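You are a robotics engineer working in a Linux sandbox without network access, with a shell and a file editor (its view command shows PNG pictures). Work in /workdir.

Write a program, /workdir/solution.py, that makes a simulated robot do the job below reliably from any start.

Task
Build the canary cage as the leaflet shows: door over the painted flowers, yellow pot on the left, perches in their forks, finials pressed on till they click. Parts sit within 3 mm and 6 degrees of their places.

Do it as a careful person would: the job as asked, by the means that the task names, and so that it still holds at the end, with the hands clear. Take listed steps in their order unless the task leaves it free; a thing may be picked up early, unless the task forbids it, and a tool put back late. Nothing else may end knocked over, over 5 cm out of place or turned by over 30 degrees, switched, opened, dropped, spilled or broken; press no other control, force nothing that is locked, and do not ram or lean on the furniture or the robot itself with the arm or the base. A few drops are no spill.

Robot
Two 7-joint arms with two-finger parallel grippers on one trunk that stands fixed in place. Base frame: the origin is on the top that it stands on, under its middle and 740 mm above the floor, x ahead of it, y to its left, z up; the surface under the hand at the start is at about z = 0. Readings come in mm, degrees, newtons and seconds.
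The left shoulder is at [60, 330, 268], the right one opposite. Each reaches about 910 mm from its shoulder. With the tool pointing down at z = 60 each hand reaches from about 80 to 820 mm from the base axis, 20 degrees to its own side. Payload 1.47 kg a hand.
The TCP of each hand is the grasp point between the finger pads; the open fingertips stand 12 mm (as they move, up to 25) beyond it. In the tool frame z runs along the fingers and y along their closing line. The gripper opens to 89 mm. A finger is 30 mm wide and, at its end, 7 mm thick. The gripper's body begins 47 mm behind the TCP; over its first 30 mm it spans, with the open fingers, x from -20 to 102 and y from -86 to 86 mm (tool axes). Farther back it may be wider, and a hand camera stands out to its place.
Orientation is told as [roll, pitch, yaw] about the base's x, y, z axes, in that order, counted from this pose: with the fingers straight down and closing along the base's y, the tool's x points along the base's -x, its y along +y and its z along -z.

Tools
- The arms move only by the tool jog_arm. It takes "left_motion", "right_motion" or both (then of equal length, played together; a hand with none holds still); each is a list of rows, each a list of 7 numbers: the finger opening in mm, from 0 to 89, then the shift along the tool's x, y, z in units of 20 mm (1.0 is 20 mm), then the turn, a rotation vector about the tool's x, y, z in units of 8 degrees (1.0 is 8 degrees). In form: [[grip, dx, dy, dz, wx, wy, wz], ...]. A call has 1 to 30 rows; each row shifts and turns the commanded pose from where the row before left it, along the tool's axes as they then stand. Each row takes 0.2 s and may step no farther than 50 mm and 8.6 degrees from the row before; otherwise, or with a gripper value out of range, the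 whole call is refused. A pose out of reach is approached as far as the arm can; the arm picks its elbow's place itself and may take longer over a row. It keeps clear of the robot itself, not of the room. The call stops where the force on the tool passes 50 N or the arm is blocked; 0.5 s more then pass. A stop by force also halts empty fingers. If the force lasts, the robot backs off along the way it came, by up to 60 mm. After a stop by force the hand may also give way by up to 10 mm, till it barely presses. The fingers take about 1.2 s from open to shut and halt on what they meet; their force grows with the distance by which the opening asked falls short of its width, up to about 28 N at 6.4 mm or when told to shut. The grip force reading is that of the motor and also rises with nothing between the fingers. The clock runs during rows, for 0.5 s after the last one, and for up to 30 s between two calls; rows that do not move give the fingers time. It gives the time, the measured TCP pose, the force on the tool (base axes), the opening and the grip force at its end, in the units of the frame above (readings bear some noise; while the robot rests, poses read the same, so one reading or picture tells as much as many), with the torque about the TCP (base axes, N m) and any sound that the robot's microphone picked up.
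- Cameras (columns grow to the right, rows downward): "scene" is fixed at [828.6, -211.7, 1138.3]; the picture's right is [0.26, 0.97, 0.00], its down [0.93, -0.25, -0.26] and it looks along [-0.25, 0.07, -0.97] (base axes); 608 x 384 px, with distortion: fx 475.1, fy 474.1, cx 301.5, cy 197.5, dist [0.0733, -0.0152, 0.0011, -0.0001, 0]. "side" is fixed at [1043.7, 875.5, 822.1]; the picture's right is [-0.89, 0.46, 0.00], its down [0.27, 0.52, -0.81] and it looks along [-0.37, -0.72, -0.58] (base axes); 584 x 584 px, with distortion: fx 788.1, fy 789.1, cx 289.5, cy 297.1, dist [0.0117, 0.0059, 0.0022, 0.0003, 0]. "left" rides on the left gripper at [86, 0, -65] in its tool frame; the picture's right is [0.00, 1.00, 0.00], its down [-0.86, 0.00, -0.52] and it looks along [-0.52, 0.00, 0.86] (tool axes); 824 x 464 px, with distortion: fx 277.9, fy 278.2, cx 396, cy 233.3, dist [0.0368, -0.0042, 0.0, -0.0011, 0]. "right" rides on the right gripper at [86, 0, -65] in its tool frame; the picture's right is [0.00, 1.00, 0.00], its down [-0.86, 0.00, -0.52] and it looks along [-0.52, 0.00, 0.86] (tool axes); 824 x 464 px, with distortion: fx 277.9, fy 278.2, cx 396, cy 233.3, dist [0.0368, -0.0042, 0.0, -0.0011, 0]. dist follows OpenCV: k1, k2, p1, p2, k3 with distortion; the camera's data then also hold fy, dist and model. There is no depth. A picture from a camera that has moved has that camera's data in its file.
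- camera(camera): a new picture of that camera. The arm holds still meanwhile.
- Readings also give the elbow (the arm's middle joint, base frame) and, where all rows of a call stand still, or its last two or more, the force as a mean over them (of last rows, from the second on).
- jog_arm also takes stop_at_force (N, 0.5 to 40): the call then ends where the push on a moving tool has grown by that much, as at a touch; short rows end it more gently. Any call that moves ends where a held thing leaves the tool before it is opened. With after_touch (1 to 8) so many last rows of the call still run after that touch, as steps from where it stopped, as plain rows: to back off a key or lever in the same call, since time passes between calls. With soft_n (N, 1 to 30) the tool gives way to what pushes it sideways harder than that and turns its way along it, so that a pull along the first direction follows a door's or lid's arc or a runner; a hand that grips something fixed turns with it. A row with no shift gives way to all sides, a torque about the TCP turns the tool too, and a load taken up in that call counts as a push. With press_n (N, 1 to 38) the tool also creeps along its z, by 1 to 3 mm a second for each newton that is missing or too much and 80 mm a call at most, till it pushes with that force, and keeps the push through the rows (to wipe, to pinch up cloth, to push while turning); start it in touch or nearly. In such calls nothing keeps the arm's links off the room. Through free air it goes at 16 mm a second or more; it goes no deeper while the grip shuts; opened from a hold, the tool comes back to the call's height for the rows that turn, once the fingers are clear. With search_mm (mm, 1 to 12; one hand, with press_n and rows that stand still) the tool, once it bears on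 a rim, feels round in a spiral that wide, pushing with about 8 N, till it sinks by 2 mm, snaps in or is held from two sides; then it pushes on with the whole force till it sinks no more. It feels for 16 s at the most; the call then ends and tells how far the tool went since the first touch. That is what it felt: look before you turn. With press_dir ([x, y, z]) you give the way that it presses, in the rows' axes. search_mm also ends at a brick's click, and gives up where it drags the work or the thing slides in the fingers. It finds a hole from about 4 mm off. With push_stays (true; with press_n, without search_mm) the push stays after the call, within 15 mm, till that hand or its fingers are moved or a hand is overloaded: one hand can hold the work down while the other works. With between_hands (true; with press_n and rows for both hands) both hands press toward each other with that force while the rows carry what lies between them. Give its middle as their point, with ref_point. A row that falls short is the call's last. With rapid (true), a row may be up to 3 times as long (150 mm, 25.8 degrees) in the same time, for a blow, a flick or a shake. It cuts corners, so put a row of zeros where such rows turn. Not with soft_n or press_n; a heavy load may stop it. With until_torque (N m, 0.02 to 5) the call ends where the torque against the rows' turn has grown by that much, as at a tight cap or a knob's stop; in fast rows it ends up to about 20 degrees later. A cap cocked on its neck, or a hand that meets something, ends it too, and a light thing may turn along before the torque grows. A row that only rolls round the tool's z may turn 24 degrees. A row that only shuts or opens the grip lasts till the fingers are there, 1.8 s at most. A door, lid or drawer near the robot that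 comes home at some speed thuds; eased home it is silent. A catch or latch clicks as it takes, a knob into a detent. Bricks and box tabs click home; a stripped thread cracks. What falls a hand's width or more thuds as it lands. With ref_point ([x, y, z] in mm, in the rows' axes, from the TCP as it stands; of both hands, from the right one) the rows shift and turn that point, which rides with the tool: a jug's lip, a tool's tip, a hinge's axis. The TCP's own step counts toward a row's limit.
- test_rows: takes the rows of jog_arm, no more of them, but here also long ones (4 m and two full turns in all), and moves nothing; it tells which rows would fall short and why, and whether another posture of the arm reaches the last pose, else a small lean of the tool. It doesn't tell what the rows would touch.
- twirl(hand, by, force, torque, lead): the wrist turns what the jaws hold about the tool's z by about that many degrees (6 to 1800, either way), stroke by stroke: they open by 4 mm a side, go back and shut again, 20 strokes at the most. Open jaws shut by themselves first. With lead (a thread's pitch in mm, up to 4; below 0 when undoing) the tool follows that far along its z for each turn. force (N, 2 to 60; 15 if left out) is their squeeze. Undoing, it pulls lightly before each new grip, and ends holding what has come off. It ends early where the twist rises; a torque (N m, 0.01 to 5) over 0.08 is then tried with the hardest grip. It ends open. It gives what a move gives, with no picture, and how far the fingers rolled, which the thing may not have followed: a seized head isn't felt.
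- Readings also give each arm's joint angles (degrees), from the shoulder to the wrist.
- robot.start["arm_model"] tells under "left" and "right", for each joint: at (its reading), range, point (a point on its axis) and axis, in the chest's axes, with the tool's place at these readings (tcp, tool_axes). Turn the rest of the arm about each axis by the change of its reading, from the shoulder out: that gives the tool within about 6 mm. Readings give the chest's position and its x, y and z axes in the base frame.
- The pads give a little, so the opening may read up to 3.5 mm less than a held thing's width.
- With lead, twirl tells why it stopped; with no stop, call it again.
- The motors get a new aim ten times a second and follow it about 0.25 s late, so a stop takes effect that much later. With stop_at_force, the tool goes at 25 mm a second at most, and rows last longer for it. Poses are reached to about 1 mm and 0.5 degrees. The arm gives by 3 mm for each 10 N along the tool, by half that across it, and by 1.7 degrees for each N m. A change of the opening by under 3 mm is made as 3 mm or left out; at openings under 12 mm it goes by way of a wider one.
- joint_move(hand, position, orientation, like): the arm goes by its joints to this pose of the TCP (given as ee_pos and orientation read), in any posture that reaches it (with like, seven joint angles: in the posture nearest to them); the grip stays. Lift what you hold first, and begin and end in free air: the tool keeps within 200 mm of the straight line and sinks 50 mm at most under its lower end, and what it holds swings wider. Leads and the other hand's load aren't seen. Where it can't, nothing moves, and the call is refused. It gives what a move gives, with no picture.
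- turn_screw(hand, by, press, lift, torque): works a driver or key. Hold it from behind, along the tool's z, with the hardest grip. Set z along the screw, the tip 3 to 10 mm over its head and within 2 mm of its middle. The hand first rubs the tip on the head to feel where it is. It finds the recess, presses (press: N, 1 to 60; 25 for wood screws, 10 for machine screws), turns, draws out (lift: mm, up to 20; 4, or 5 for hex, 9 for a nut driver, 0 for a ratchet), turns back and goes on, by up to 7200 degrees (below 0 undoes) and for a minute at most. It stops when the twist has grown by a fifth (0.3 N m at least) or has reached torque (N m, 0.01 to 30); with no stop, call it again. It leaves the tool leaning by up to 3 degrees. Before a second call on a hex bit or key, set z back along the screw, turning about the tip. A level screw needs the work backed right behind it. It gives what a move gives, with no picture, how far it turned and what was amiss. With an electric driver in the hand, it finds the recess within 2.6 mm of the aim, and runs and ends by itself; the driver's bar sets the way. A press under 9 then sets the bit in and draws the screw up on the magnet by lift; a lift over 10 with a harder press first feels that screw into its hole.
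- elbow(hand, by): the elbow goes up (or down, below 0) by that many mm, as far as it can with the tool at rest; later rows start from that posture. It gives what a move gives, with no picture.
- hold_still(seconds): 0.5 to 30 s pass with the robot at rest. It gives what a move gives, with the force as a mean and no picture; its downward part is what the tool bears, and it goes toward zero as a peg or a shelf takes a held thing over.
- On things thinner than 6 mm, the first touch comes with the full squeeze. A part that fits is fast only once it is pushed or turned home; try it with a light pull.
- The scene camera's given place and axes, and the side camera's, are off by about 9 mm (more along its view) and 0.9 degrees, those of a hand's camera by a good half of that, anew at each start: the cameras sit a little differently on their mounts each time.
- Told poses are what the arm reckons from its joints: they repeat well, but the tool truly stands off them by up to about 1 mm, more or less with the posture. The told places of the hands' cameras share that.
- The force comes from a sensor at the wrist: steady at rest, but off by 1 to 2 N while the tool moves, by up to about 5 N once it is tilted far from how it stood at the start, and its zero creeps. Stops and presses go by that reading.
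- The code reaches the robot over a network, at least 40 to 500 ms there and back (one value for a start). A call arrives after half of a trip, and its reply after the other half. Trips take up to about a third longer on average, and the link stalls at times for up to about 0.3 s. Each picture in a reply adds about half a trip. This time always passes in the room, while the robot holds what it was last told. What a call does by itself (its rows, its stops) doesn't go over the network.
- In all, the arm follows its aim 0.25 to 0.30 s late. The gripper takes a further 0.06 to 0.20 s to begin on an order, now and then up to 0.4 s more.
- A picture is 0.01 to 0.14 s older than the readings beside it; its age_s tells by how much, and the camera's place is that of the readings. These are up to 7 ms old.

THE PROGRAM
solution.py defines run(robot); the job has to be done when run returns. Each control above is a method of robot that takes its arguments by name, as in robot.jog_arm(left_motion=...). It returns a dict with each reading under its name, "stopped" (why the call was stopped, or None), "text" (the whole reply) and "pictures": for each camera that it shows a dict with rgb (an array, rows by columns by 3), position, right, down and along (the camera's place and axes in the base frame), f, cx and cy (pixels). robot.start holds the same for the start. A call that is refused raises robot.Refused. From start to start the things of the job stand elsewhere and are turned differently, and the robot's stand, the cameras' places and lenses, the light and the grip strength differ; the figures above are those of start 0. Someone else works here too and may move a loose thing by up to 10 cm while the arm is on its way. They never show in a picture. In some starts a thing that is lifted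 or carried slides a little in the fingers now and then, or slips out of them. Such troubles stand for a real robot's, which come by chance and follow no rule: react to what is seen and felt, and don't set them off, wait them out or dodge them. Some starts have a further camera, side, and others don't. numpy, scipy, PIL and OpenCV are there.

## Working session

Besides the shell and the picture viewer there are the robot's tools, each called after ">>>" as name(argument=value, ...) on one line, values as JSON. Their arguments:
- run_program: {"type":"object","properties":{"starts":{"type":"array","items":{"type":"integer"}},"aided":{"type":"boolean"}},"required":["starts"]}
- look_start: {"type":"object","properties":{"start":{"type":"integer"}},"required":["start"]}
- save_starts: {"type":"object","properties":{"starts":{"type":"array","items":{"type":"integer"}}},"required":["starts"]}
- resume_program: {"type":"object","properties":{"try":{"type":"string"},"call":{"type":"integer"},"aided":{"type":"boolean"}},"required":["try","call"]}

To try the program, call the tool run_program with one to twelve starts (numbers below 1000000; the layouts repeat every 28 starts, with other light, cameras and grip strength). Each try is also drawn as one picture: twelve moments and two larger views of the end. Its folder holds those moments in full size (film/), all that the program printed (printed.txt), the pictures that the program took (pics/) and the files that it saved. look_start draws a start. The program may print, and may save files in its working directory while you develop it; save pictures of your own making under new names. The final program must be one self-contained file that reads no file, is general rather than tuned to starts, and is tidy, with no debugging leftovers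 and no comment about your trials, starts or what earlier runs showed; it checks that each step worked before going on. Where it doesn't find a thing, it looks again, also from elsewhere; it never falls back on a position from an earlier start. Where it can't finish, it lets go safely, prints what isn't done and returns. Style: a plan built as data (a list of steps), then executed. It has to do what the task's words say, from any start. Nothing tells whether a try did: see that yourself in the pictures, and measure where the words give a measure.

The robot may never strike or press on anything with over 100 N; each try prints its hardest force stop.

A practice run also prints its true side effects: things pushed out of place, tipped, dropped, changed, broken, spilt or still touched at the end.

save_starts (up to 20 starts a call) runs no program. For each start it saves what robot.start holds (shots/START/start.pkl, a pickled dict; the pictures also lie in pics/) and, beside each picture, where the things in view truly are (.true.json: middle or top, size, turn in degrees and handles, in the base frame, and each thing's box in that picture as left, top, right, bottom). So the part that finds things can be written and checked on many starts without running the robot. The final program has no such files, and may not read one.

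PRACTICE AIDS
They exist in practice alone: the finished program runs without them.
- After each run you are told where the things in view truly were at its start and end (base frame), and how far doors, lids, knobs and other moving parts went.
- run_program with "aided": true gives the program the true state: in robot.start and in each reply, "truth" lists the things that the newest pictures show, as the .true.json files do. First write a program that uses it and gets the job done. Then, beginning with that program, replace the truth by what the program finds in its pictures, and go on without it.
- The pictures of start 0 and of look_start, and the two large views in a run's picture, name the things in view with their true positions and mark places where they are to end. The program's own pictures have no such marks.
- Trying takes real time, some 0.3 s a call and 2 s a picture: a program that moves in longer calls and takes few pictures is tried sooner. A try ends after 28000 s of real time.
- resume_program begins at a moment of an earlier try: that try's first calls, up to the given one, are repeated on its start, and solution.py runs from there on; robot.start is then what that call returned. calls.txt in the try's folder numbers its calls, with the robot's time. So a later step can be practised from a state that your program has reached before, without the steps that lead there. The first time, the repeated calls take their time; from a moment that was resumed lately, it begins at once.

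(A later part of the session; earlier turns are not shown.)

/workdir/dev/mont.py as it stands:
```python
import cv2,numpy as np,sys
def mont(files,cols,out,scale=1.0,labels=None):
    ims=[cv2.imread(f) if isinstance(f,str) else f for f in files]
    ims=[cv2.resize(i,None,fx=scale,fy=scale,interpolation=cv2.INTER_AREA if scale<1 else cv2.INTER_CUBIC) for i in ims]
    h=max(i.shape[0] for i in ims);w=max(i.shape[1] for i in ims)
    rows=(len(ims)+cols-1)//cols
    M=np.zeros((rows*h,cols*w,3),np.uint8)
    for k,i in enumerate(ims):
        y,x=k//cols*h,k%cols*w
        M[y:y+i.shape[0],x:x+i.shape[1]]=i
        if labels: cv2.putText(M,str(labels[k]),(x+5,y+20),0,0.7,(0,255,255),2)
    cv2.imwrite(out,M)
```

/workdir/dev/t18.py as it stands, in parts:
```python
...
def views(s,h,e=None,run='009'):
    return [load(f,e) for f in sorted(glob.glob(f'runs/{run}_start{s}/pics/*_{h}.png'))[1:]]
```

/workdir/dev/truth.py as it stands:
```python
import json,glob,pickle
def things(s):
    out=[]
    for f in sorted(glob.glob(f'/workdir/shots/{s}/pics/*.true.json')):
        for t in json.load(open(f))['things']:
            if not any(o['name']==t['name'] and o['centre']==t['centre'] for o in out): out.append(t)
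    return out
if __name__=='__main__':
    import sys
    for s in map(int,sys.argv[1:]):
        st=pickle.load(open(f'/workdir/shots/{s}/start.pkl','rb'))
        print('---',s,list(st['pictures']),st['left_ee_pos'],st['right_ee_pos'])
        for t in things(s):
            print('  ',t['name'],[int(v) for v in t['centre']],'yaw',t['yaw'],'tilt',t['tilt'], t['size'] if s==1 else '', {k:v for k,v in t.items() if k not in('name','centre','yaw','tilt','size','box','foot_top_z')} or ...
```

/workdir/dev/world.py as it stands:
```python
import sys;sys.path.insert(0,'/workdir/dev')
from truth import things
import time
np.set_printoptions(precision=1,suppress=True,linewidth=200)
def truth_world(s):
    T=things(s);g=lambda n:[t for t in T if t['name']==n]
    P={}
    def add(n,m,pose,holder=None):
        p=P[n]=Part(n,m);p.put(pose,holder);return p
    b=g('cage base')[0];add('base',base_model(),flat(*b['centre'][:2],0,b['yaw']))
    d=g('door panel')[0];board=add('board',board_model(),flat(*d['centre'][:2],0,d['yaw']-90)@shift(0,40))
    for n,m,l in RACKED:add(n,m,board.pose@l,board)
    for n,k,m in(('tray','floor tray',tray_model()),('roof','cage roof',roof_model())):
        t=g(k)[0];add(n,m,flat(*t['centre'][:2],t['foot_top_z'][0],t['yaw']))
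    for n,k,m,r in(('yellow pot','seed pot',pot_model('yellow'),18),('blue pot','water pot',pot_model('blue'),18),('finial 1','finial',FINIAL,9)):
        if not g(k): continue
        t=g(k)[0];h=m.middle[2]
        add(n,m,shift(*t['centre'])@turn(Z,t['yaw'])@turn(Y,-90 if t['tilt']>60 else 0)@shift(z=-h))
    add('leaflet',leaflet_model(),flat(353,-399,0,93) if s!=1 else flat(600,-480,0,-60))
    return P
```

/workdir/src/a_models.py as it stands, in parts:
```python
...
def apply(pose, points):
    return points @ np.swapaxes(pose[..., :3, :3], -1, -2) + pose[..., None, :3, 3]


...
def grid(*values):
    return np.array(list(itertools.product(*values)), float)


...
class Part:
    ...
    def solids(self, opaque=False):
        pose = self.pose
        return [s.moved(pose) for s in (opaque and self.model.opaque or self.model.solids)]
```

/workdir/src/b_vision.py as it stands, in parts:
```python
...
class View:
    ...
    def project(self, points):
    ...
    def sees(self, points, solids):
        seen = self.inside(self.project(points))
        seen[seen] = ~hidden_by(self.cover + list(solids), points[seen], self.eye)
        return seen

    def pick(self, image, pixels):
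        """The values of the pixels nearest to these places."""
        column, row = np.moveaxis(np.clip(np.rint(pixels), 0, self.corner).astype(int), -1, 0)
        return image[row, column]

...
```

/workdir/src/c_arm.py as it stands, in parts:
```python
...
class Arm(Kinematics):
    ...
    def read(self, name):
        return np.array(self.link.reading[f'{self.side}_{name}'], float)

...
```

```bash
cd /workdir && cat dev/z_log.py dev/ed.py dev/t18.py; for s in 24 4 2; do echo "#### $s"; sed -n '/== 8/,$p' runs/018_start$s/log.txt | grep -v '^   #' | cut -c1-200 | head -40; done
```

```text
# ======================= dev only =======================
import sys as _sys, time as _time, pickle as _pickle, os as _os, traceback as _tb
np.set_printoptions(precision=1, suppress=True, linewidth=200)
_L = open('log.txt', 'w'); _S = {'n': 0, 'pic': 0, 'b': None, 'ov': 0}
def _log(*a): print(*a, file=_L, flush=True)
def _desc(p): return '(%.1f %.1f %.1f|%.1f|%s)' % (*p[:3, 3], np.degrees(np.arctan2(p[1, 0], p[0, 0])), np.round(p[:3, 2], 2).tolist())
def _name(model):
    for p in _S['b'].parts.values():
        if p.model is model: return p.name.split()[0] if model in () or p.name[-1].isdigit() else p.name
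    return '?'
_call = Link.call
def _c(self, control, **k):
    _S['n'] += 1
    r = _call(self, control, **k)
    side = k.get('hand') or ('left' if 'left_motion' in k else 'right' if 'right_motion' in k else None)
    if side:
        n = len(k.get(side + '_motion', []))
        opt = {a: b for a, b in k.items() if a in ('stop_at_force', 'press_n', 'search_mm', 'soft_n')}
        snd = [l for l in r['text'].split('\n') if 'sound' in l.lower() or 'click' in l or 'thud' in l]
        _log('   #%d t%.0f %s %s%s %s w%.1f F%s j3=%.0f' % (_S['n'], r['time'], control[:3], side[0], n or '', np.array(r[side + '_ee_pos']), r[side + '_grip_width'], np.array(r[side + '_contact_force']), r[side + '_joint angles'][2]), opt or '', r['stopped'] or '', snd or '')
    return r
Link.call = _c
def _p(self, camera):
    _S['n'] += 1; _S['pic'] += 1
    r = self.robot.camera(camera=camera); _S['truth'] = r.get('truth')
    pic = r['pictures'][camera]; pic['n'] = _S['n']
    return pic
Link.picture = _p
_fit = fit
def fit(views, model, pose, solids, spread, frame=None, riders=()):
    t = _time.process_time(); r = _fit(views, model, pose, solids, spread, frame, riders)
    who = _sys._getframe(1).f_code.co_name; up = _sys._getframe(2).f_code.co_name
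    if who not in ('scored', 'calibrate') or 'self' in _sys._getframe(1).f_locals:
        fr = shift(*apply(pose, model.middle[None])[0]) if frame is None else frame
        _log('  fit %s<%s %s pics%s sup %.2f n%d d%s -> %s %.1fs' % (who, up, _name(model), [v.picture['n'] for v in views], r.support, r.count, as_six(inv(fr) @ r.pose @ inv(pose) @ fr), _desc(r.pose), _time.process_time() - t))
        if _OVERLAYS and views:
            _S['ov'] += 1; v = views[-1]; im = cv2.resize(v.picture['rgb'][..., ::-1], None, fx=2, fy=2, interpolation=cv2.INTER_CUBIC); us = []
            for m, l in [(model, np.eye(4)), *riders]:
                E = Edges(v, m, r.pose @ l, solids).scan(4); o, w = E.match(.6); us += list(E.pixels)
                for u, ww in zip(E.pixels, w): cv2.circle(im, tuple(int(round(((a + .5) * 2 - .5) * 8)) for a in u), 8, (255, 0, 255) if ww > .4 else (0, 255, 255), -1, cv2.LINE_AA, 3)
            if us:
                lo = np.maximum(np.min(us, 0) * 2 - 70, 0).astype(int); hi = (np.max(us, 0) * 2 + 70).astype(int); im = im[lo[1]:hi[1], lo[0]:hi[0]]
            _os.makedirs('ov', exist_ok=True); cv2.imwrite('ov/%04d_%s_%s.jpg' % (v.picture['n'], who, _name(model).replace(' ', '')), im)
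    return r
_rec = recognise
def recognise(views, model, solids, near, radius, *a, **k):
    t = _time.process_time(); r = _rec(views, model, solids, near, radius, *a, **k)
    _log('  recognise %s pics%s r%d' % (_name(model), [v.picture['n'] for v in views], radius), *['%.2f/%.2f/%d%s' % (s, f.support, f.count, _desc(f.pose)) for s, f in r[:3]], '%.1fs' % (_time.process_time() - t))
    return r
_cal = calibrate
def calibrate(*a):
    r = _cal(*a); _log('  calibrate', np.round(r[0], 2).tolist(), _desc(r[1]), '%.2f' % r[2]); return r
_flo = flower_contrast
def flower_contrast(*a):
    r = _flo(*a); _log('  flowers', r); return r
_pl = plan_leg
def plan_leg(arms, part, *a, **k):
    t = _time.process_time(); r = _pl(arms, part, *a, **k)
    _log(' LEG', part.name, r and (r.arm.side, 'final' if r.seat.final else 'rest', 'grasp', as_six(inv(DOWN) @ r.grasp.tool), 'from', _desc(r.source), 'to', _desc(r.goal)), '%.1fs' % (_time.process_time() - t))
    return r
_ti = Trouble.__init__
def _t(self, *a): _ti(self, *a); _log(' !!', type(self).__name__, *a)
Trouble.__init__ = _t
def _wrap(name):
    f = getattr(Builder, name)
    def g(self, *a, **k):
        _log(' >', name); r = f(self, *a, **k)
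        if r is not None: _log(' <', name, r)
        return r
    setattr(Builder, name, g)
for _n in ('take', 'put', 'lower', 'sits_right', 'press', 'locate'):
    if hasattr(Builder, _n): _wrap(_n)
def _state(b):
    nm = lambda h: None if h is None else getattr(h, 'name', None) or h.side
    return dict(parts={n: (nm(p.holder), p.local, {k: v for k, v in vars(p).items() if k not in ('name', 'model', 'holder', 'local')}) for n, p in b.parts.items()}, arms=[(a.correction, a.opening, a.shoulder) for a in b.arms], scene=b.scene_correction, fence=[(s.pose, s.half) for s in b.fence], n=_S['n'])
def run(robot):
    first = 0
    if _RESUME:
        st = _pickle.loads(_RESUME); first = st['index']; _S['n'] = st['n']
        robot.start.setdefault('arm_model', {s: {'point': [a[2] - robot.start['chest position']]} for s, a in zip(('left', 'right'), st['arms'])})
    b = _S['b'] = Builder(robot); plan = make_plan(b)
    if _RESUME:
        for n, (h, l, more) in st['parts'].items(): b.parts[n].holder, b.parts[n].local = b.parts.get(h), l; vars(b.parts[n]).update(more)
        for a, (c, o, _) in zip(b.arms, st['arms']): a.correction, a.opening = c, o
        b.scene_correction, b.fence = st['scene'], [Solid(*f) for f in st['fence']]
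    t0 = _time.time(); _os.makedirs('st', exist_ok=True)
    for index, (text, action, arguments) in list(enumerate(plan))[first:_LAST]:
        _log('== %d %s  call %d  real %.0f' % (index, text, _S['n'], _time.time() - t0))
        _pickle.dump({**_state(b), 'index': index}, open('st/%d.pkl' % index, 'wb'))
        try: action(*arguments)
        except Trouble as trouble:
            print('Stopped at', text, ':', trouble); return
        except Exception:
            _log(_tb.format_exc()); print('CRASH', text, _tb.format_exc()[-300:]); return
    print('built', _S['n'], 'calls', round(_time.time() - t0), 's')
A,B,C,D,E_,F=['/workdir/src/%s.py'%n for n in('a_models','b_vision','c_arm','d_plan','e_look','f_work')]
def sub(f,a,b):
    s=open(f).read();assert s.count(a)==1,(f,a,s.count(a));open(f,'w').write(s.replace(a,b))
def between(f,a,b,new):
    s=open(f).read();assert s.count(a)==1,(f,a,s.count(a));i=s.index(a);j=len(s) if b is None else s.index(b,i);open(f,'w').write(s[:i]+new+s[j:])
exec(''.join(open(f'/workdir/src/{f}.py').read() for f in('a_models','b_vision','c_arm','d_plan'))+open('/workdir/dev/world.py').read()+open('/workdir/dev/vis.py').read())
from mont import mont
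import pickle
np.set_printoptions(precision=2)
def views(s,h,e=None,run='009'):
    return [load(f,e) for f in sorted(glob.glob(f'runs/{run}_start{s}/pics/*_{h}.png'))[1:]]
#### 24
== 8 post 1 fitted  call 226  real 473
 LEG post 1 ('left', 'final', 'grasp', array([  -3.9,   -0. , -166.4,   -0. ,   15. ,    0. ]), 'from', '(593.6 252.2 13.8|90.7|[0.0, 0.0, 1.0])', 'to', '(628.1 -62.4 10.2|-151.4|[-0.0, 0.0, 1.0])') 0
 > take
  fit look_again<take post pics[232] sup 0.52 n62 d[ 0.1  0.1 -0.6  0.4  0.3  0.2] -> (593.5 252.4 13.3|90.9|[0.01, 0.01, 1.0]) 0.1s
  fit look_again<take post pics[237] sup 0.60 n87 d[ 1.  -1.4  0.1 -0.6 -0.4 -0.3] -> (594.8 253.4 13.3|90.6|[-0.0, -0.0, 1.0]) 0.1s
 > put
  fit measure_load<aim post pics[245] sup 0.68 n86 d[-0.2  1.5  1.2  0.5 -0.2 -0.7] -> (627.7 -63.2 47.3|-150.8|[0.0, -0.0, 1.0]) 0.1s
  fit measure_cage<aim base pics[245] sup 0.83 n145 d[ 1.6 -1.2 -0.5  0.1  0.1 -0.1] -> (571.0 -175.3 -0.3|-151.5|[-0.0, -0.0, 1.0]) 0.1s
  fit measure_load<aim post pics[248] sup 0.70 n85 d[-0.4  0.2  0.8  0.1  0.  -0.5] -> (629.7 -63.8 47.5|-150.8|[0.0, -0.0, 1.0]) 0.1s
  fit measure_cage<aim base pics[248] sup 0.82 n154 d[ 0.2 -0.3 -0.6  0.1  0.  -0. ] -> (571.2 -175.6 -0.9|-151.5|[-0.0, -0.0, 1.0]) 0.1s
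 > lower
  fit measure_load<lower post pics[253] sup 0.69 n72 d[-0.4  0.3 -0.1  0.1  0.2 -0.1] -> (630.0 -64.1 22.3|-151.1|[-0.0, -0.01, 1.0]) 0.1s
  fit measure_load<lower post pics[257] sup 0.66 n72 d[-0.2 -0.2  0.1  0.1  0.1 -0.2] -> (629.7 -63.7 7.8|-150.9|[-0.0, -0.0, 1.0]) 0.1s
 < lower True
 > sits_right
  fit measure_cage<sits_right base pics[261] sup 0.76 n186 d[-0.1  0.4  0.7  0.   0.   0. ] -> (571.0 -175.2 -0.2|-151.5|[0.0, -0.0, 1.0]) 0.1s
  fit sits_right<g post pics[261] sup 0.60 n61 d[-0.9 -0.2 -0.8 -0.2  0.2 -0.2] -> (628.6 -64.0 9.3|-151.7|[0.0, 0.0, 1.0]) 0.1s
 < sits_right True
== 9 post 2 fitted  call 261  real 535
 LEG post 2 ('left', 'final', 'grasp', array([   0.,    0., -167.,    0.,    0.,  -90.]), 'from', '(538.6 251.6 13.8|90.7|[0.0, 0.0, 1.0])', 'to', '(445.4 -163.9 9.9|-61.5|[0.0, -0.0, 1.0])') 0.1s
 > take
  fit look_again<take post pics[267] sup 0.57 n84 d[ 1.5 -1.  -0.2  0.4 -0.3 -0.2] -> (539.6 253.0 13.7|90.5|[0.01, -0.01, 1.0]) 0.1s
  fit look_again<take post pics[272] sup 0.59 n95 d[-0.1 -1.3 -0.6 -1.  -0.1 -0. ] -> (540.9 252.9 13.0|90.5|[-0.01, -0.01, 1.0]) 0.1s
 > put
  fit measure_load<aim post pics[281] sup 0.50 n97 d[-2.   0.8 -0.2  0.6  1.1 -0.3] -> (444.2 -164.9 48.2|-61.0|[0.01, 0.01, 1.0]) 0.1s
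  fit measure_cage<aim base pics[281] sup 0.76 n197 d[-1.4  2.3  1.1 -0.3 -0.3  0.1] -> (569.8 -173.0 0.9|-151.4|[-0.01, 0.0, 1.0]) 0.2s
  fit measure_load<aim post pics[284] sup 0.54 n99 d[-0.3  0.   0.2 -0.1  0.  -0.3] -> (444.5 -161.9 47.6|-61.0|[-0.01, 0.0, 1.0]) 0.1s
  fit measure_cage<aim base pics[284] sup 0.78 n202 d[ 0.2 -0.1 -0.2 -0.1 -0.  -0.1] -> (570.0 -173.2 0.7|-151.4|[-0.01, 0.0, 1.0]) 0.2s
 > lower
  fit measure_load<lower post pics[289] sup 0.46 n75 d[ 0.3 -0.5 -0.5 -0.5  0.3  0.1] -> (442.9 -161.8 21.9|-61.7|[0.0, 0.0, 1.0]) 0.1s
  fit measure_load<lower post pics[293] sup 0.47 n73 d[-0.3  0.  -0.  -0.1  0.9 -0.1] -> (442.7 -161.9 9.4|-61.5|[0.01, 0.01, 1.0]) 0.1s
 < lower True
 > sits_right
  fit measure_cage<sits_right base pics[297] sup 0.72 n272 d[ 0.1  0.1  0.1 -0.  -0.   0.1] -> (570.1 -173.1 0.7|-151.4|[-0.01, 0.0, 1.0]) 0.2s
  fit sits_right<g post pics[297] sup 0.65 n89 d[ 0.5  0.3 -0.6 -0.1  0.6  0.8] -> (443.8 -161.7 9.3|-60.6|[0.0, 0.01, 1.0]) 0.1s
 < sits_right True
== 10 post 3 fitted  call 297  real 592
 LEG post 3 ('right', 'final', 'grasp', array([   3.9,    0. , -166.4,   23.5,    0. , -178.5]), 'from', '(483.6 250.9 13.9|90.7|[0.0, 0.0, 1.0])', 'to', '(511.3 -284.8 10.9|28.6|[-0.01, 0.0, 1.0])') 
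 > take
  fit look_again<take post pics[306] sup 0.51 n66 d[ 0.5  0.1 -0.5  0.1  0.7 -0.2] -> (483.5 251.5 13.3|90.5|[0.0, 0.01, 1.0]) 0.1s
#### 4
== 8 post 1 fitted  call 201  real 449
 LEG post 1 ('right', 'final', 'grasp', array([  10.6,    0. , -162.6,   68.9,    0. , -166.3]), 'from', '(593.1 252.9 14.5|90.2|[0.0, -0.0, 1.0])', 'to', '(660.2 -275.0 10.1|90.2|[0.0, -0.0, 1.0])') 
 > take
  fit look_again<take post pics[210] sup 0.59 n47 d[-0.6 -1.1 -0.6  0.6 -0.1 -0.2] -> (594.2 252.3 14.0|90.0|[0.01, -0.0, 1.0]) 0.1s
  fit look_again<take post pics[215] sup 0.57 n50 d[-0.   0.1 -0.6  0.  -0.1 -0. ] -> (594.1 252.3 13.4|90.0|[0.01, -0.0, 1.0]) 0.1s
 > put
  fit measure_load<aim post pics[223] sup 0.61 n42 d[-1.7  0.8  1.8 -0.2  0.5  0.2] -> (660.5 -273.0 45.4|90.0|[0.01, -0.01, 1.0]) 0.1s
  fit measure_cage<aim base pics[223] sup 0.85 n171 d[ 0.9 -0.2  0.   0.1 -0.  -0.3] -> (590.7 -170.4 0.5|89.9|[0.0, -0.0, 1.0]) 0.1s
  fit measure_load<aim post pics[226] sup 0.57 n42 d[ 0.3 -0.1 -0.1 -0.1  1.2  0.1] -> (661.0 -272.3 48.9|89.9|[-0.0, -0.02, 1.0]) 0.1s
  fit measure_cage<aim base pics[226] sup 0.85 n172 d[-0.1 -0.  -0.1  0.1 -0.1 -0.1] -> (590.6 -170.4 0.4|89.8|[0.0, -0.0, 1.0]) 0.1s
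  fit measure_load<aim post pics[229] sup 0.56 n42 d[ 0.3  0.1 -0.1 -0.1 -0.3 -0. ] -> (660.0 -276.5 47.8|89.8|[0.01, 0.0, 1.0]) 0.1s
  fit measure_cage<aim base pics[229] sup 0.85 n172 d[ 0.3  0.   0.1 -0.   0.   0.1] -> (590.8 -170.4 0.5|89.9|[0.0, -0.0, 1.0]) 0.1s
 > lower
 < lower False
  fit measure_load<aim post pics[235] sup 0.56 n42 d[-0.3  0.1 -0.2  0.   0.3 -0.1] -> (661.0 -274.9 47.6|89.9|[0.0, -0.01, 1.0]) 0.1s
  fit measure_cage<aim base pics[235] sup 0.83 n172 d[-0.2 -0.4 -0.   0.  -0.  -0. ] -> (590.6 -170.8 0.5|89.8|[0.0, -0.0, 1.0]) 0.1s
 > lower
 < lower False
  fit measure_load<aim post pics[241] sup 0.48 n50 d[-0.1 -0.3  0.1  0.   1.3 -0.1] -> (659.8 -272.3 47.6|90.0|[0.0, -0.02, 1.0]) 0.1s
  fit measure_cage<aim base pics[241] sup 0.82 n172 d[-0.1  0.3 -0.2  0.  -0.  -0. ] -> (590.5 -170.5 0.3|89.8|[0.0, -0.0, 1.0]) 0.1s
  fit measure_load<aim post pics[244] sup 0.54 n48 d[ 0.1  0.   0.4  0.1  0.  -0.1] -> (660.3 -274.9 47.0|90.1|[0.0, -0.01, 1.0]) 0.1s
  fit measure_cage<aim base pics[244] sup 0.86 n182 d[ 0.3  0.2  0.2 -0.  -0.   0. ] -> (590.8 -170.3 0.5|89.9|[0.0, -0.0, 1.0]) 0.1s
 > lower
 < lower False
  fit measure_load<aim post pics[250] sup 0.55 n48 d[-0.1  0.2 -0.5  0.   0.  -0.1] -> (661.1 -275.3 48.0|90.1|[0.0, -0.01, 1.0]) 0.1s
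  fit measure_cage<aim base pics[250] sup 0.87 n178 d[-0.  -0.2  0.3  0.   0.   0. ] -> (590.8 -170.5 0.8|89.9|[0.0, -0.0, 1.0]) 0.1s
 > lower
 < lower False
 !! Trouble the post 1 does not go in
 !! Lost still holding
#### 2
== 8 post 1 fitted  call 234  real 485
 LEG post 1 ('left', 'final', 'grasp', array([  -3.9,   -0. , -166.4,   -0. ,   15. ,    0. ]), 'from', '(590.3 264.8 14.7|94.9|[0.0, -0.0, 1.0])', 'to', '(623.8 -90.9 10.0|-173.9|[-0.0, -0.0, 1.0])')
 > take
  fit look_again<take post pics[241] sup 0.19 n61 d[ 0.3  0.4 -0.1 -0.1  0.2 -0.1] -> (589.8 265.0 14.5|94.7|[0.0, 0.0, 1.0]) 0.1s
 !! Trouble the post 1 is not where it was
 > locate
  recognise post pics[244, 248] r15 0.38/0.25/155(590.3 266.3 14.8|94.9|[-0.0, -0.01, 1.0]) 0.37/0.25/155(590.3 266.2 14.8|94.9|[-0.0, -0.0, 1.0]) 0.37/0.20/155(590.4 267.3 13.7|5.0|[0.0, -0.0, 1.0]) 
  recognise post pics[253, 258] r140 0.32/0.28/154(589.9 265.0 14.6|94.6|[-0.0, 0.0, 1.0]) 0.24/0.27/155(589.9 264.6 14.6|94.5|[-0.0, 0.0, 1.0]) 0.17/0.15/157(428.0 177.4 13.9|-35.5|[-0.0, -0.0, 1.0])
  recognise post pics[265, 269] r45 0.31/0.21/197(536.5 258.7 14.6|5.8|[-0.01, 0.01, 1.0]) 0.31/0.17/82(477.0 254.5 -0.1|6.5|[0.0, -0.0, 1.0]) 0.30/0.21/120(481.3 254.9 0.6|5.9|[0.0, -0.0, 1.0]) 1.9s
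  recognise post pics[272, 275] r45 0.23/0.06/156(577.0 249.2 0.1|-176.8|[-0.01, 0.0, 1.0]) 0.14/0.10/164(591.5 276.2 14.1|164.0|[-0.0, 0.0, 1.0]) 0.14/0.10/97(674.8 402.1 24.1|-171.0|[-0.51, -0.86, -
  recognise post pics[278, 283] r45 0.16/0.07/112(439.0 273.0 24.1|26.1|[0.99, 0.13, -0.0]) 0.15/0.19/104(477.1 256.0 -0.3|-157.6|[-0.01, 0.0, 1.0]) 0.15/0.05/55(644.3 292.0 24.0|98.6|[-0.99, -0.15, 0
  recognise post pics[286] r220 0.48/0.26/34(409.2 223.0 24.0|-106.8|[0.96, -0.29, -0.0]) 0.42/0.21/27(409.7 223.3 24.0|-153.1|[0.95, -0.3, -0.0]) 0.39/0.23/25(404.5 225.0 24.0|167.3|[0.95, -0.3, 0.0]
  recognise post pics[289] r220 0.25/0.20/32(579.9 272.0 24.0|151.0|[0.49, 0.87, -0.0]) 0.22/0.20/42(671.7 437.6 10.0|-175.7|[-0.49, -0.87, 0.0]) 0.22/0.31/63(590.7 265.5 14.0|4.8|[0.0, -0.0, 1.0]) 2.
  recognise post pics[292] r220 0.57/0.44/22(477.4 252.2 14.0|2.0|[0.0, -0.0, 1.0]) 0.38/0.00/0(509.6 395.8 24.0|-6.5|[-0.55, -0.84, 0.0]) 0.38/0.00/0(504.6 388.5 24.0|-32.9|[-0.54, -0.84, 0.0]) 2.0s
  recognise post pics[298] r220 0.18/0.11/112(593.1 -225.6 14.0|17.1|[-0.01, -0.0, 1.0]) 0.1s
  recognise post pics[302] r220 0.58/0.22/50(472.7 -474.0 34.0|-5.4|[-0.0, 0.0, 1.0]) 0.57/0.18/50(472.4 -474.3 27.6|-3.4|[-0.0, 0.0, 1.0]) 0.54/0.16/50(469.7 -474.8 0.0|29.0|[-0.0, 0.0, 1.0]) 0.5s
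  recognise post pics[305] r220 0.31/0.00/0(475.1 -467.7 0.0|4.8|[0.0, 0.0, 1.0]) 0.30/0.00/0(473.2 -466.2 14.0|8.1|[0.0, 0.0, 1.0]) 0.19/0.25/8(475.4 -477.4 34.0|2.9|[0.0, -0.0, 1.0]) 1.5s
  recognise post pics[309] r220 0.63/0.36/92(425.5 144.9 37.6|40.3|[0.65, -0.76, -0.0]) 0.60/0.45/48(499.4 57.8 34.0|-49.5|[-0.0, -0.0, 1.0]) 0.59/0.33/87(432.4 136.8 37.5|-139.8|[0.65, -0.76, -0.0]) 
  recognise post pics[313] r220 0.43/0.29/69(488.0 61.0 27.5|7.5|[0.01, 0.0, 1.0]) 0.39/0.22/97(495.2 1.0 44.0|6.9|[-0.12, 0.99, 0.0]) 0.38/0.04/92(555.7 111.6 24.0|138.4|[-0.17, -0.98, -0.0]) 3.0s
  recognise post pics[317] r220 0.13/0.04/130(442.6 -388.4 34.0|-1.5|[0.0, 0.0, 1.0]) 0.09/0.03/44(570.8 -177.5 27.5|4.1|[0.0, 0.0, 1.0]) 0.03/0.03/53(545.4 -162.0 14.0|-4.1|[-0.0, 0.0, 1.0]) 0.4s
  recognise post pics[323] r220 0.40/0.16/68(536.4 260.7 -0.1|84.9|[0.0, 0.01, 1.0]) 0.34/0.17/24(404.3 264.0 24.0|84.8|[1.0, -0.09, 0.0]) 0.30/0.08/21(419.2 244.9 24.0|-78.3|[0.98, 0.2, 0.0]) 2.1s
  recognise post pics[327] r220 0.30/0.21/40(282.7 65.4 10.0|130.2|[0.75, 0.66, 0.0]) 0.29/0.23/38(277.5 59.6 24.0|-49.6|[0.74, 0.67, 0.0]) 0.28/0.19/38(419.2 186.8 24.0|131.9|[-0.74, -0.67, 0.0]) 2.5
  recognise post pics[330] r220 0.29/0.26/58(417.6 194.3 24.0|112.0|[0.08, -1.0, 0.0]) 0.27/0.24/39(410.4 269.6 24.1|5.1|[0.09, -1.0, -0.0]) 0.27/0.31/31(427.3 77.8 24.0|91.0|[-0.08, 1.0, 0.0]) 2.3s
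  recognise post pics[335] r220 0.0s
  recognise post pics[338] r220 0.18/0.06/83(466.7 -451.2 -0.0|-13.3|[0.0, 0.0, 1.0]) 0.09/0.05/98(463.4 -444.1 14.1|2.6|[-0.0, 0.0, 1.0]) 0.2s
  recognise post pics[342] r220 0.20/0.07/39(505.0 -451.1 0.0|29.3|[0.0, -0.0, 1.0]) 0.15/0.08/39(484.2 -462.4 14.0|14.5|[0.0, -0.0, 1.0]) 0.1s
 !! Lost the post 1 is not to be found
```

```bash
cd /workdir && sed -n '/== 10/,$p' runs/018_start24/log.txt | grep -v '^   #' | cut -c1-170 | head -14; cat dev/mont.py dev/vis.py dev/world.py; ls runs/018_start2/ov | tail -5; ls runs/018_start2/pics | sed -n '60,110p' | tr '\n' ' '
```

```text
== 10 post 3 fitted  call 297  real 592
 LEG post 3 ('right', 'final', 'grasp', array([   3.9,    0. , -166.4,   23.5,    0. , -178.5]), 'from', '(483.6 250.9 13.9|90.7|[0.0, 0.0, 1.0])', 'to', '(511.3 -284.8 1
 > take
  fit look_again<take post pics[306] sup 0.51 n66 d[ 0.5  0.1 -0.5  0.1  0.7 -0.2] -> (483.5 251.5 13.3|90.5|[0.0, 0.01, 1.0]) 0.1s
  fit look_again<take post pics[311] sup 0.41 n93 d[-0.5 -0.4 -0.2 -0.1  0.1  0.1] -> (483.9 251.0 13.2|90.6|[-0.0, 0.01, 1.0]) 0.1s
 !! Trouble the post 3 is not where it was
 > locate
  recognise post pics[318, 322] r15 0.82/0.50/179(486.5 253.5 15.2|90.5|[-0.01, -0.01, 1.0]) 0.80/0.48/181(486.4 253.6 14.9|90.2|[-0.01, -0.01, 1.0]) 0.79/0.47/180(486.3 
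 LEG post 3 ('right', 'final', 'grasp', array([   3.9,    0. , -166.4,   23.5,    0. , -178.5]), 'from', '(486.5 253.5 15.2|90.5|[-0.01, -0.01, 1.0])', 'to', '(511.3 -284
 > take
  fit look_again<take post pics[329] sup 0.49 n69 d[-1.5  0.7 -0.5 -0.1  0.4 -0.4] -> (484.2 254.0 14.7|90.1|[-0.0, -0.0, 1.0]) 0.1s
  fit look_again<take post pics[334] sup 0.37 n93 d[-0.2 -0.7 -1.  -0.7  0.2  0.6] -> (483.7 252.0 13.8|90.8|[0.0, 0.01, 1.0]) 0.1s
 !! Trouble the post 3 is not where it was
 > locate
import cv2,numpy as np,sys
def mont(files,cols,out,scale=1.0,labels=None):
    ims=[cv2.imread(f) if isinstance(f,str) else f for f in files]
    ims=[cv2.resize(i,None,fx=scale,fy=scale,interpolation=cv2.INTER_AREA if scale<1 else cv2.INTER_CUBIC) for i in ims]
    h=max(i.shape[0] for i in ims);w=max(i.shape[1] for i in ims)
    rows=(len(ims)+cols-1)//cols
    M=np.zeros((rows*h,cols*w,3),np.uint8)
    for k,i in enumerate(ims):
        y,x=k//cols*h,k%cols*w
        M[y:y+i.shape[0],x:x+i.shape[1]]=i
        if labels: cv2.putText(M,str(labels[k]),(x+5,y+20),0,0.7,(0,255,255),2)
    cv2.imwrite(out,M)
import json,glob,sys,os
def load(f,e=None,opening=89):
    j=json.load(open(f.replace('.png','.json')));j['rgb']=cv2.imread(f)[...,::-1].copy()
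    v=View(j,np.zeros(9) if e is None else np.array(e,float))
    return v if 'scene' in f or 'side' in f else View(j,v.correction,v.told@inv(EYE),opening)
def overlay(v,items,sc=1,box=None,solids=[]):
    im=cv2.resize(v.picture['rgb'][...,::-1],None,fx=sc,fy=sc,interpolation=cv2.INTER_CUBIC)
    for model,pose in items:
        E=Edges(v,model,pose,solids).scan(4)
        if not len(E.points):continue
        o,w=E.match(.6)
        for u,ww in zip(E.pixels,w):
            cv2.circle(im,tuple(int(round(((a+.5)*sc-.5)*8)) for a in u),8,(255,0,255) if ww>.4 else (0,255,255) if ww>.15 else (0,0,255),-1,cv2.LINE_AA,3)
    if box is not None:
        b=[max(0,int(x*sc)) for x in box];im=im[b[1]:b[3],b[0]:b[2]]
    return im
def crop(v,model,pose,size=240,items=None,solids=[]):
    c=apply(pose,model.middle[None]);u=v.project(c)[0];r=model.size*.6*v.focal[0]/norm(c[0]-v.eye)*1.15
    u=np.clip(u,r,v.corner-r)
    return cv2.resize(overlay(v,[(model,pose)] if items is None else items,min(size/2/r,8),(*(u-r),*(u+r)),solids),(size,size))
def desc(p):
    return '(%.1f %.1f %.1f) x-yaw %.1f z-axis %s'%(*p[:3,3],np.degrees(np.arctan2(p[1,0],p[0,0])),np.round(p[:3,2],2))
import sys;sys.path.insert(0,'/workdir/dev')
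from truth import things
import time
np.set_printoptions(precision=1,suppress=True,linewidth=200)
def truth_world(s):
    T=things(s);g=lambda n:[t for t in T if t['name']==n]
    P={}
    def add(n,m,pose,holder=None):
        p=P[n]=Part(n,m);p.put(pose,holder);return p
    b=g('cage base')[0];add('base',base_model(),flat(*b['centre'][:2],0,b['yaw']))
    d=g('door panel')[0];board=add('board',board_model(),flat(*d['centre'][:2],0,d['yaw']-90)@shift(0,40))
    for n,m,l in RACKED:add(n,m,board.pose@l,board)
    for n,k,m in(('tray','floor tray',tray_model()),('roof','cage roof',roof_model())):
        t=g(k)[0];add(n,m,flat(*t['centre'][:2],t['foot_top_z'][0],t['yaw']))
    for n,k,m,r in(('yellow pot','seed pot',pot_model('yellow'),18),('blue pot','water pot',pot_model('blue'),18),('finial 1','finial',FINIAL,9)):
        if not g(k): continue
        t=g(k)[0];h=m.middle[2]
        add(n,m,shift(*t['centre'])@turn(Z,t['yaw'])@turn(Y,-90 if t['tilt']>60 else 0)@shift(z=-h))
    add('leaflet',leaflet_model(),flat(353,-399,0,93) if s!=1 else flat(600,-480,0,-60))
    return P
0222_measure_cage_base.jpg
0222_sits_right_bluepot.jpg
0234_measure_cage_base.jpg
0234_sits_right_bluepot.jpg
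0241_look_again_post.jpg
136_right.png 139_right.json 139_right.png 144_right.json 144_right.png 149_right.json 149_right.png 157_left.json 157_left.png 160_left.json 160_left.png 165_left.json 165_left.png 170_left.json 170_left.png 181_left.json 181_left.png 187_left.json 187_left.png 191_left.json 191_left.png 198_left.json 198_left.png 204_left.json 204_left.png 207_left.json 207_left.png 213_left.json 213_left.png 224_left.json 224_left.png 229_left.json 229_left.png 232_left.json 232_left.png 236_left.json 236_left.png 241_left.json 241_left.png 245_left.json 245_left.png 253_right.json 253_right.png 257_right.json 257_right.png 260_right.json 260_right.png 264_right.json 264_right.png 267_right.json 267_right.png 
```

```bash
cd /workdir && python - <<'E'
import sys;sys.path.insert(0,'dev')
import cv2,glob,numpy as np
fs=['runs/018_start2/ov/0241_look_again_post.jpg','runs/018_start24/ov/0232_look_again_post.jpg','runs/018_start24/ov/0237_look_again_post.jpg','runs/018_start24/ov/0306_look_again_post.jpg']+sorted(glob.glob('runs/018_start24/ov/031*look_again*'))[:1]+['runs/018_start4/ov/0226_measure_load_post.jpg','runs/018_start24/ov/0245_measure_load_post.jpg','runs/018_start24/ov/0281_measure_load_post.jpg']
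ims=[cv2.imread(f) for f in fs]
H=480
ims=[cv2.resize(i,None,fx=H/i.shape[0],fy=H/i.shape[0],interpolation=cv2.INTER_CUBIC) for i in ims]
rows=[np.hstack(ims[:4]),np.hstack(ims[4:])];W=max(r.shape[1] for r in rows)
cv2.imwrite('v/a.png',np.vstack([np.pad(r,((0,0),(0,W-r.shape[1]),(0,0))) for r in rows]));print(W)
E
```

```text
1496
```

View /workdir/v/a.png

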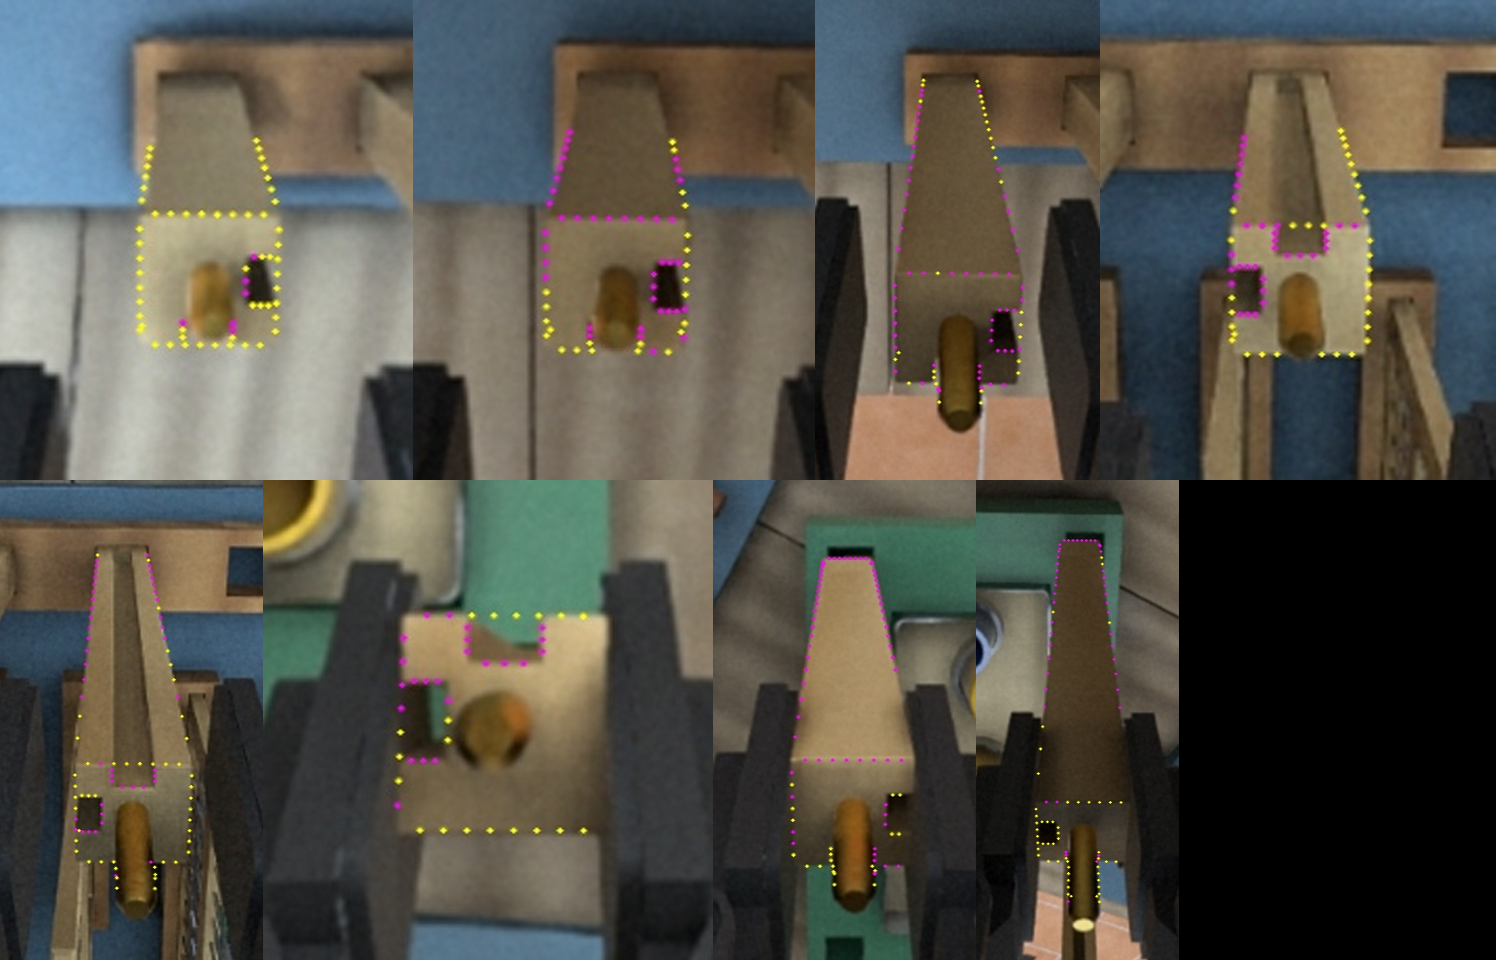

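```bash
cd /workdir && cat > dev/t31.py <<'E'
exec(open('/workdir/dev/t18.py').read())
import re
def pics(run):
    fs=sorted(glob.glob(f'runs/{run}/pics/*.png'),key=lambda f:int(os.path.basename(f).split('_')[0]))
    return [f for f in fs if not os.path.basename(f).startswith('000')]
for s in (0,1,2,3,7,9,12,21,25,26,28,33):
    W=truth_world(s%28);out=[]
    for h in ('left','right'):
      for v in views(s,h):
        sol=[x for p in W.values() for x in p.solids(True)]
        for i in range(1,5):
            p=W[f'post {i}'].pose
            for nm,pts in (('top',grid((-6,),(-6,0),[165.6])),('side',np.array([(a*10.6,b*10.6,z) for a,b in((-1,0),(0,-1)) for z in (70,110,140)]))):
                P=apply(p,pts);ok=v.sees(P,sol)
                if ok.any():out+=[(nm,*[np.median(v.pick(t,v.project(P[ok]))) for t in v.tones])]
        for nm,P in (('mat',apply(W['board'].pose,grid((130,150),(-100,0,100),[15]))),('green',apply(W['base'].pose,grid((-60,0,60),(-70,70),[35])))):
            ok=v.sees(P,sol)
            if ok.any():out+=[(nm+h[0],*[np.median(v.pick(t,v.project(P[ok]))) for t in v.tones])]
    print(s,*[n+str(np.round(np.median([o[1:3] for o in out if o[0]==n],0),2)) for n in('top','side','matl','greenl','greenr') if any(o[0]==n for o in out)])
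E
python dev/t31.py; df -h /workdir | tail -1; du -sh runs
```

```text
0 top[ 0.25 -0.49] side[ 0.11 -0.32] matl[-0.33  0.2 ] greenl[-0.57 -0.12] greenr[-0.47 -0.15]
1 top[ 0.09 -0.25] side[ 0.11 -0.29] matl[-0.39  0.26] greenl[-0.62 -0.11] greenr[-0.57 -0.11]
2 top[ 0.27 -0.38] side[ 0.11 -0.26] matl[-0.33  0.21] greenl[-0.53 -0.1 ] greenr[-0.5  -0.14]
3 top[ 0.24 -0.41] side[ 0.22 -0.39] matl[-0.29  0.15] greenl[-0.5  -0.22] greenr[-0.44 -0.16]
7 top[ 0.23 -0.39] side[ 0.21 -0.38] matl[-0.32  0.2 ] greenl[-0.52 -0.16] greenr[-0.51 -0.16]
9 top[ 0.16 -0.37] side[ 0.22 -0.4 ] matl[-0.27  0.19] greenl[-0.5  -0.17] greenr[-0.53 -0.17]
12 top[ 0.26 -0.55] side[ 0.21 -0.37] matl[-0.28  0.2 ] greenl[-0.48 -0.15] greenr[-0.51 -0.17]
21 top[ 0.26 -0.37] side[ 0.2  -0.38] matl[-0.3   0.18] greenl[-0.49 -0.17] greenr[-0.44 -0.14]
25 top[ 0.25 -0.57] side[ 0.18 -0.36] matl[-0.31  0.2 ] greenl[-0.52 -0.15] greenr[-0.53 -0.13]
26 top[ 0.24 -0.34] side[ 0.18 -0.34] matl[-0.33  0.23] greenl[-0.53 -0.12] greenr[-0.44 -0.1 ]
28 top[ 0.17 -0.33] side[ 0.26 -0.39] matl[-0.26  0.19] greenl[-0.47 -0.17] greenr[-0.48 -0.12]
33 top[ 0.22 -0.39] side[ 0.19 -0.37] matl[-0.32  0.2 ] greenl[-0.54 -0.16] greenr[-0.52 -0.16]
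/dev/vda        252G  2.3G   79G   3% /
571M	runs
```

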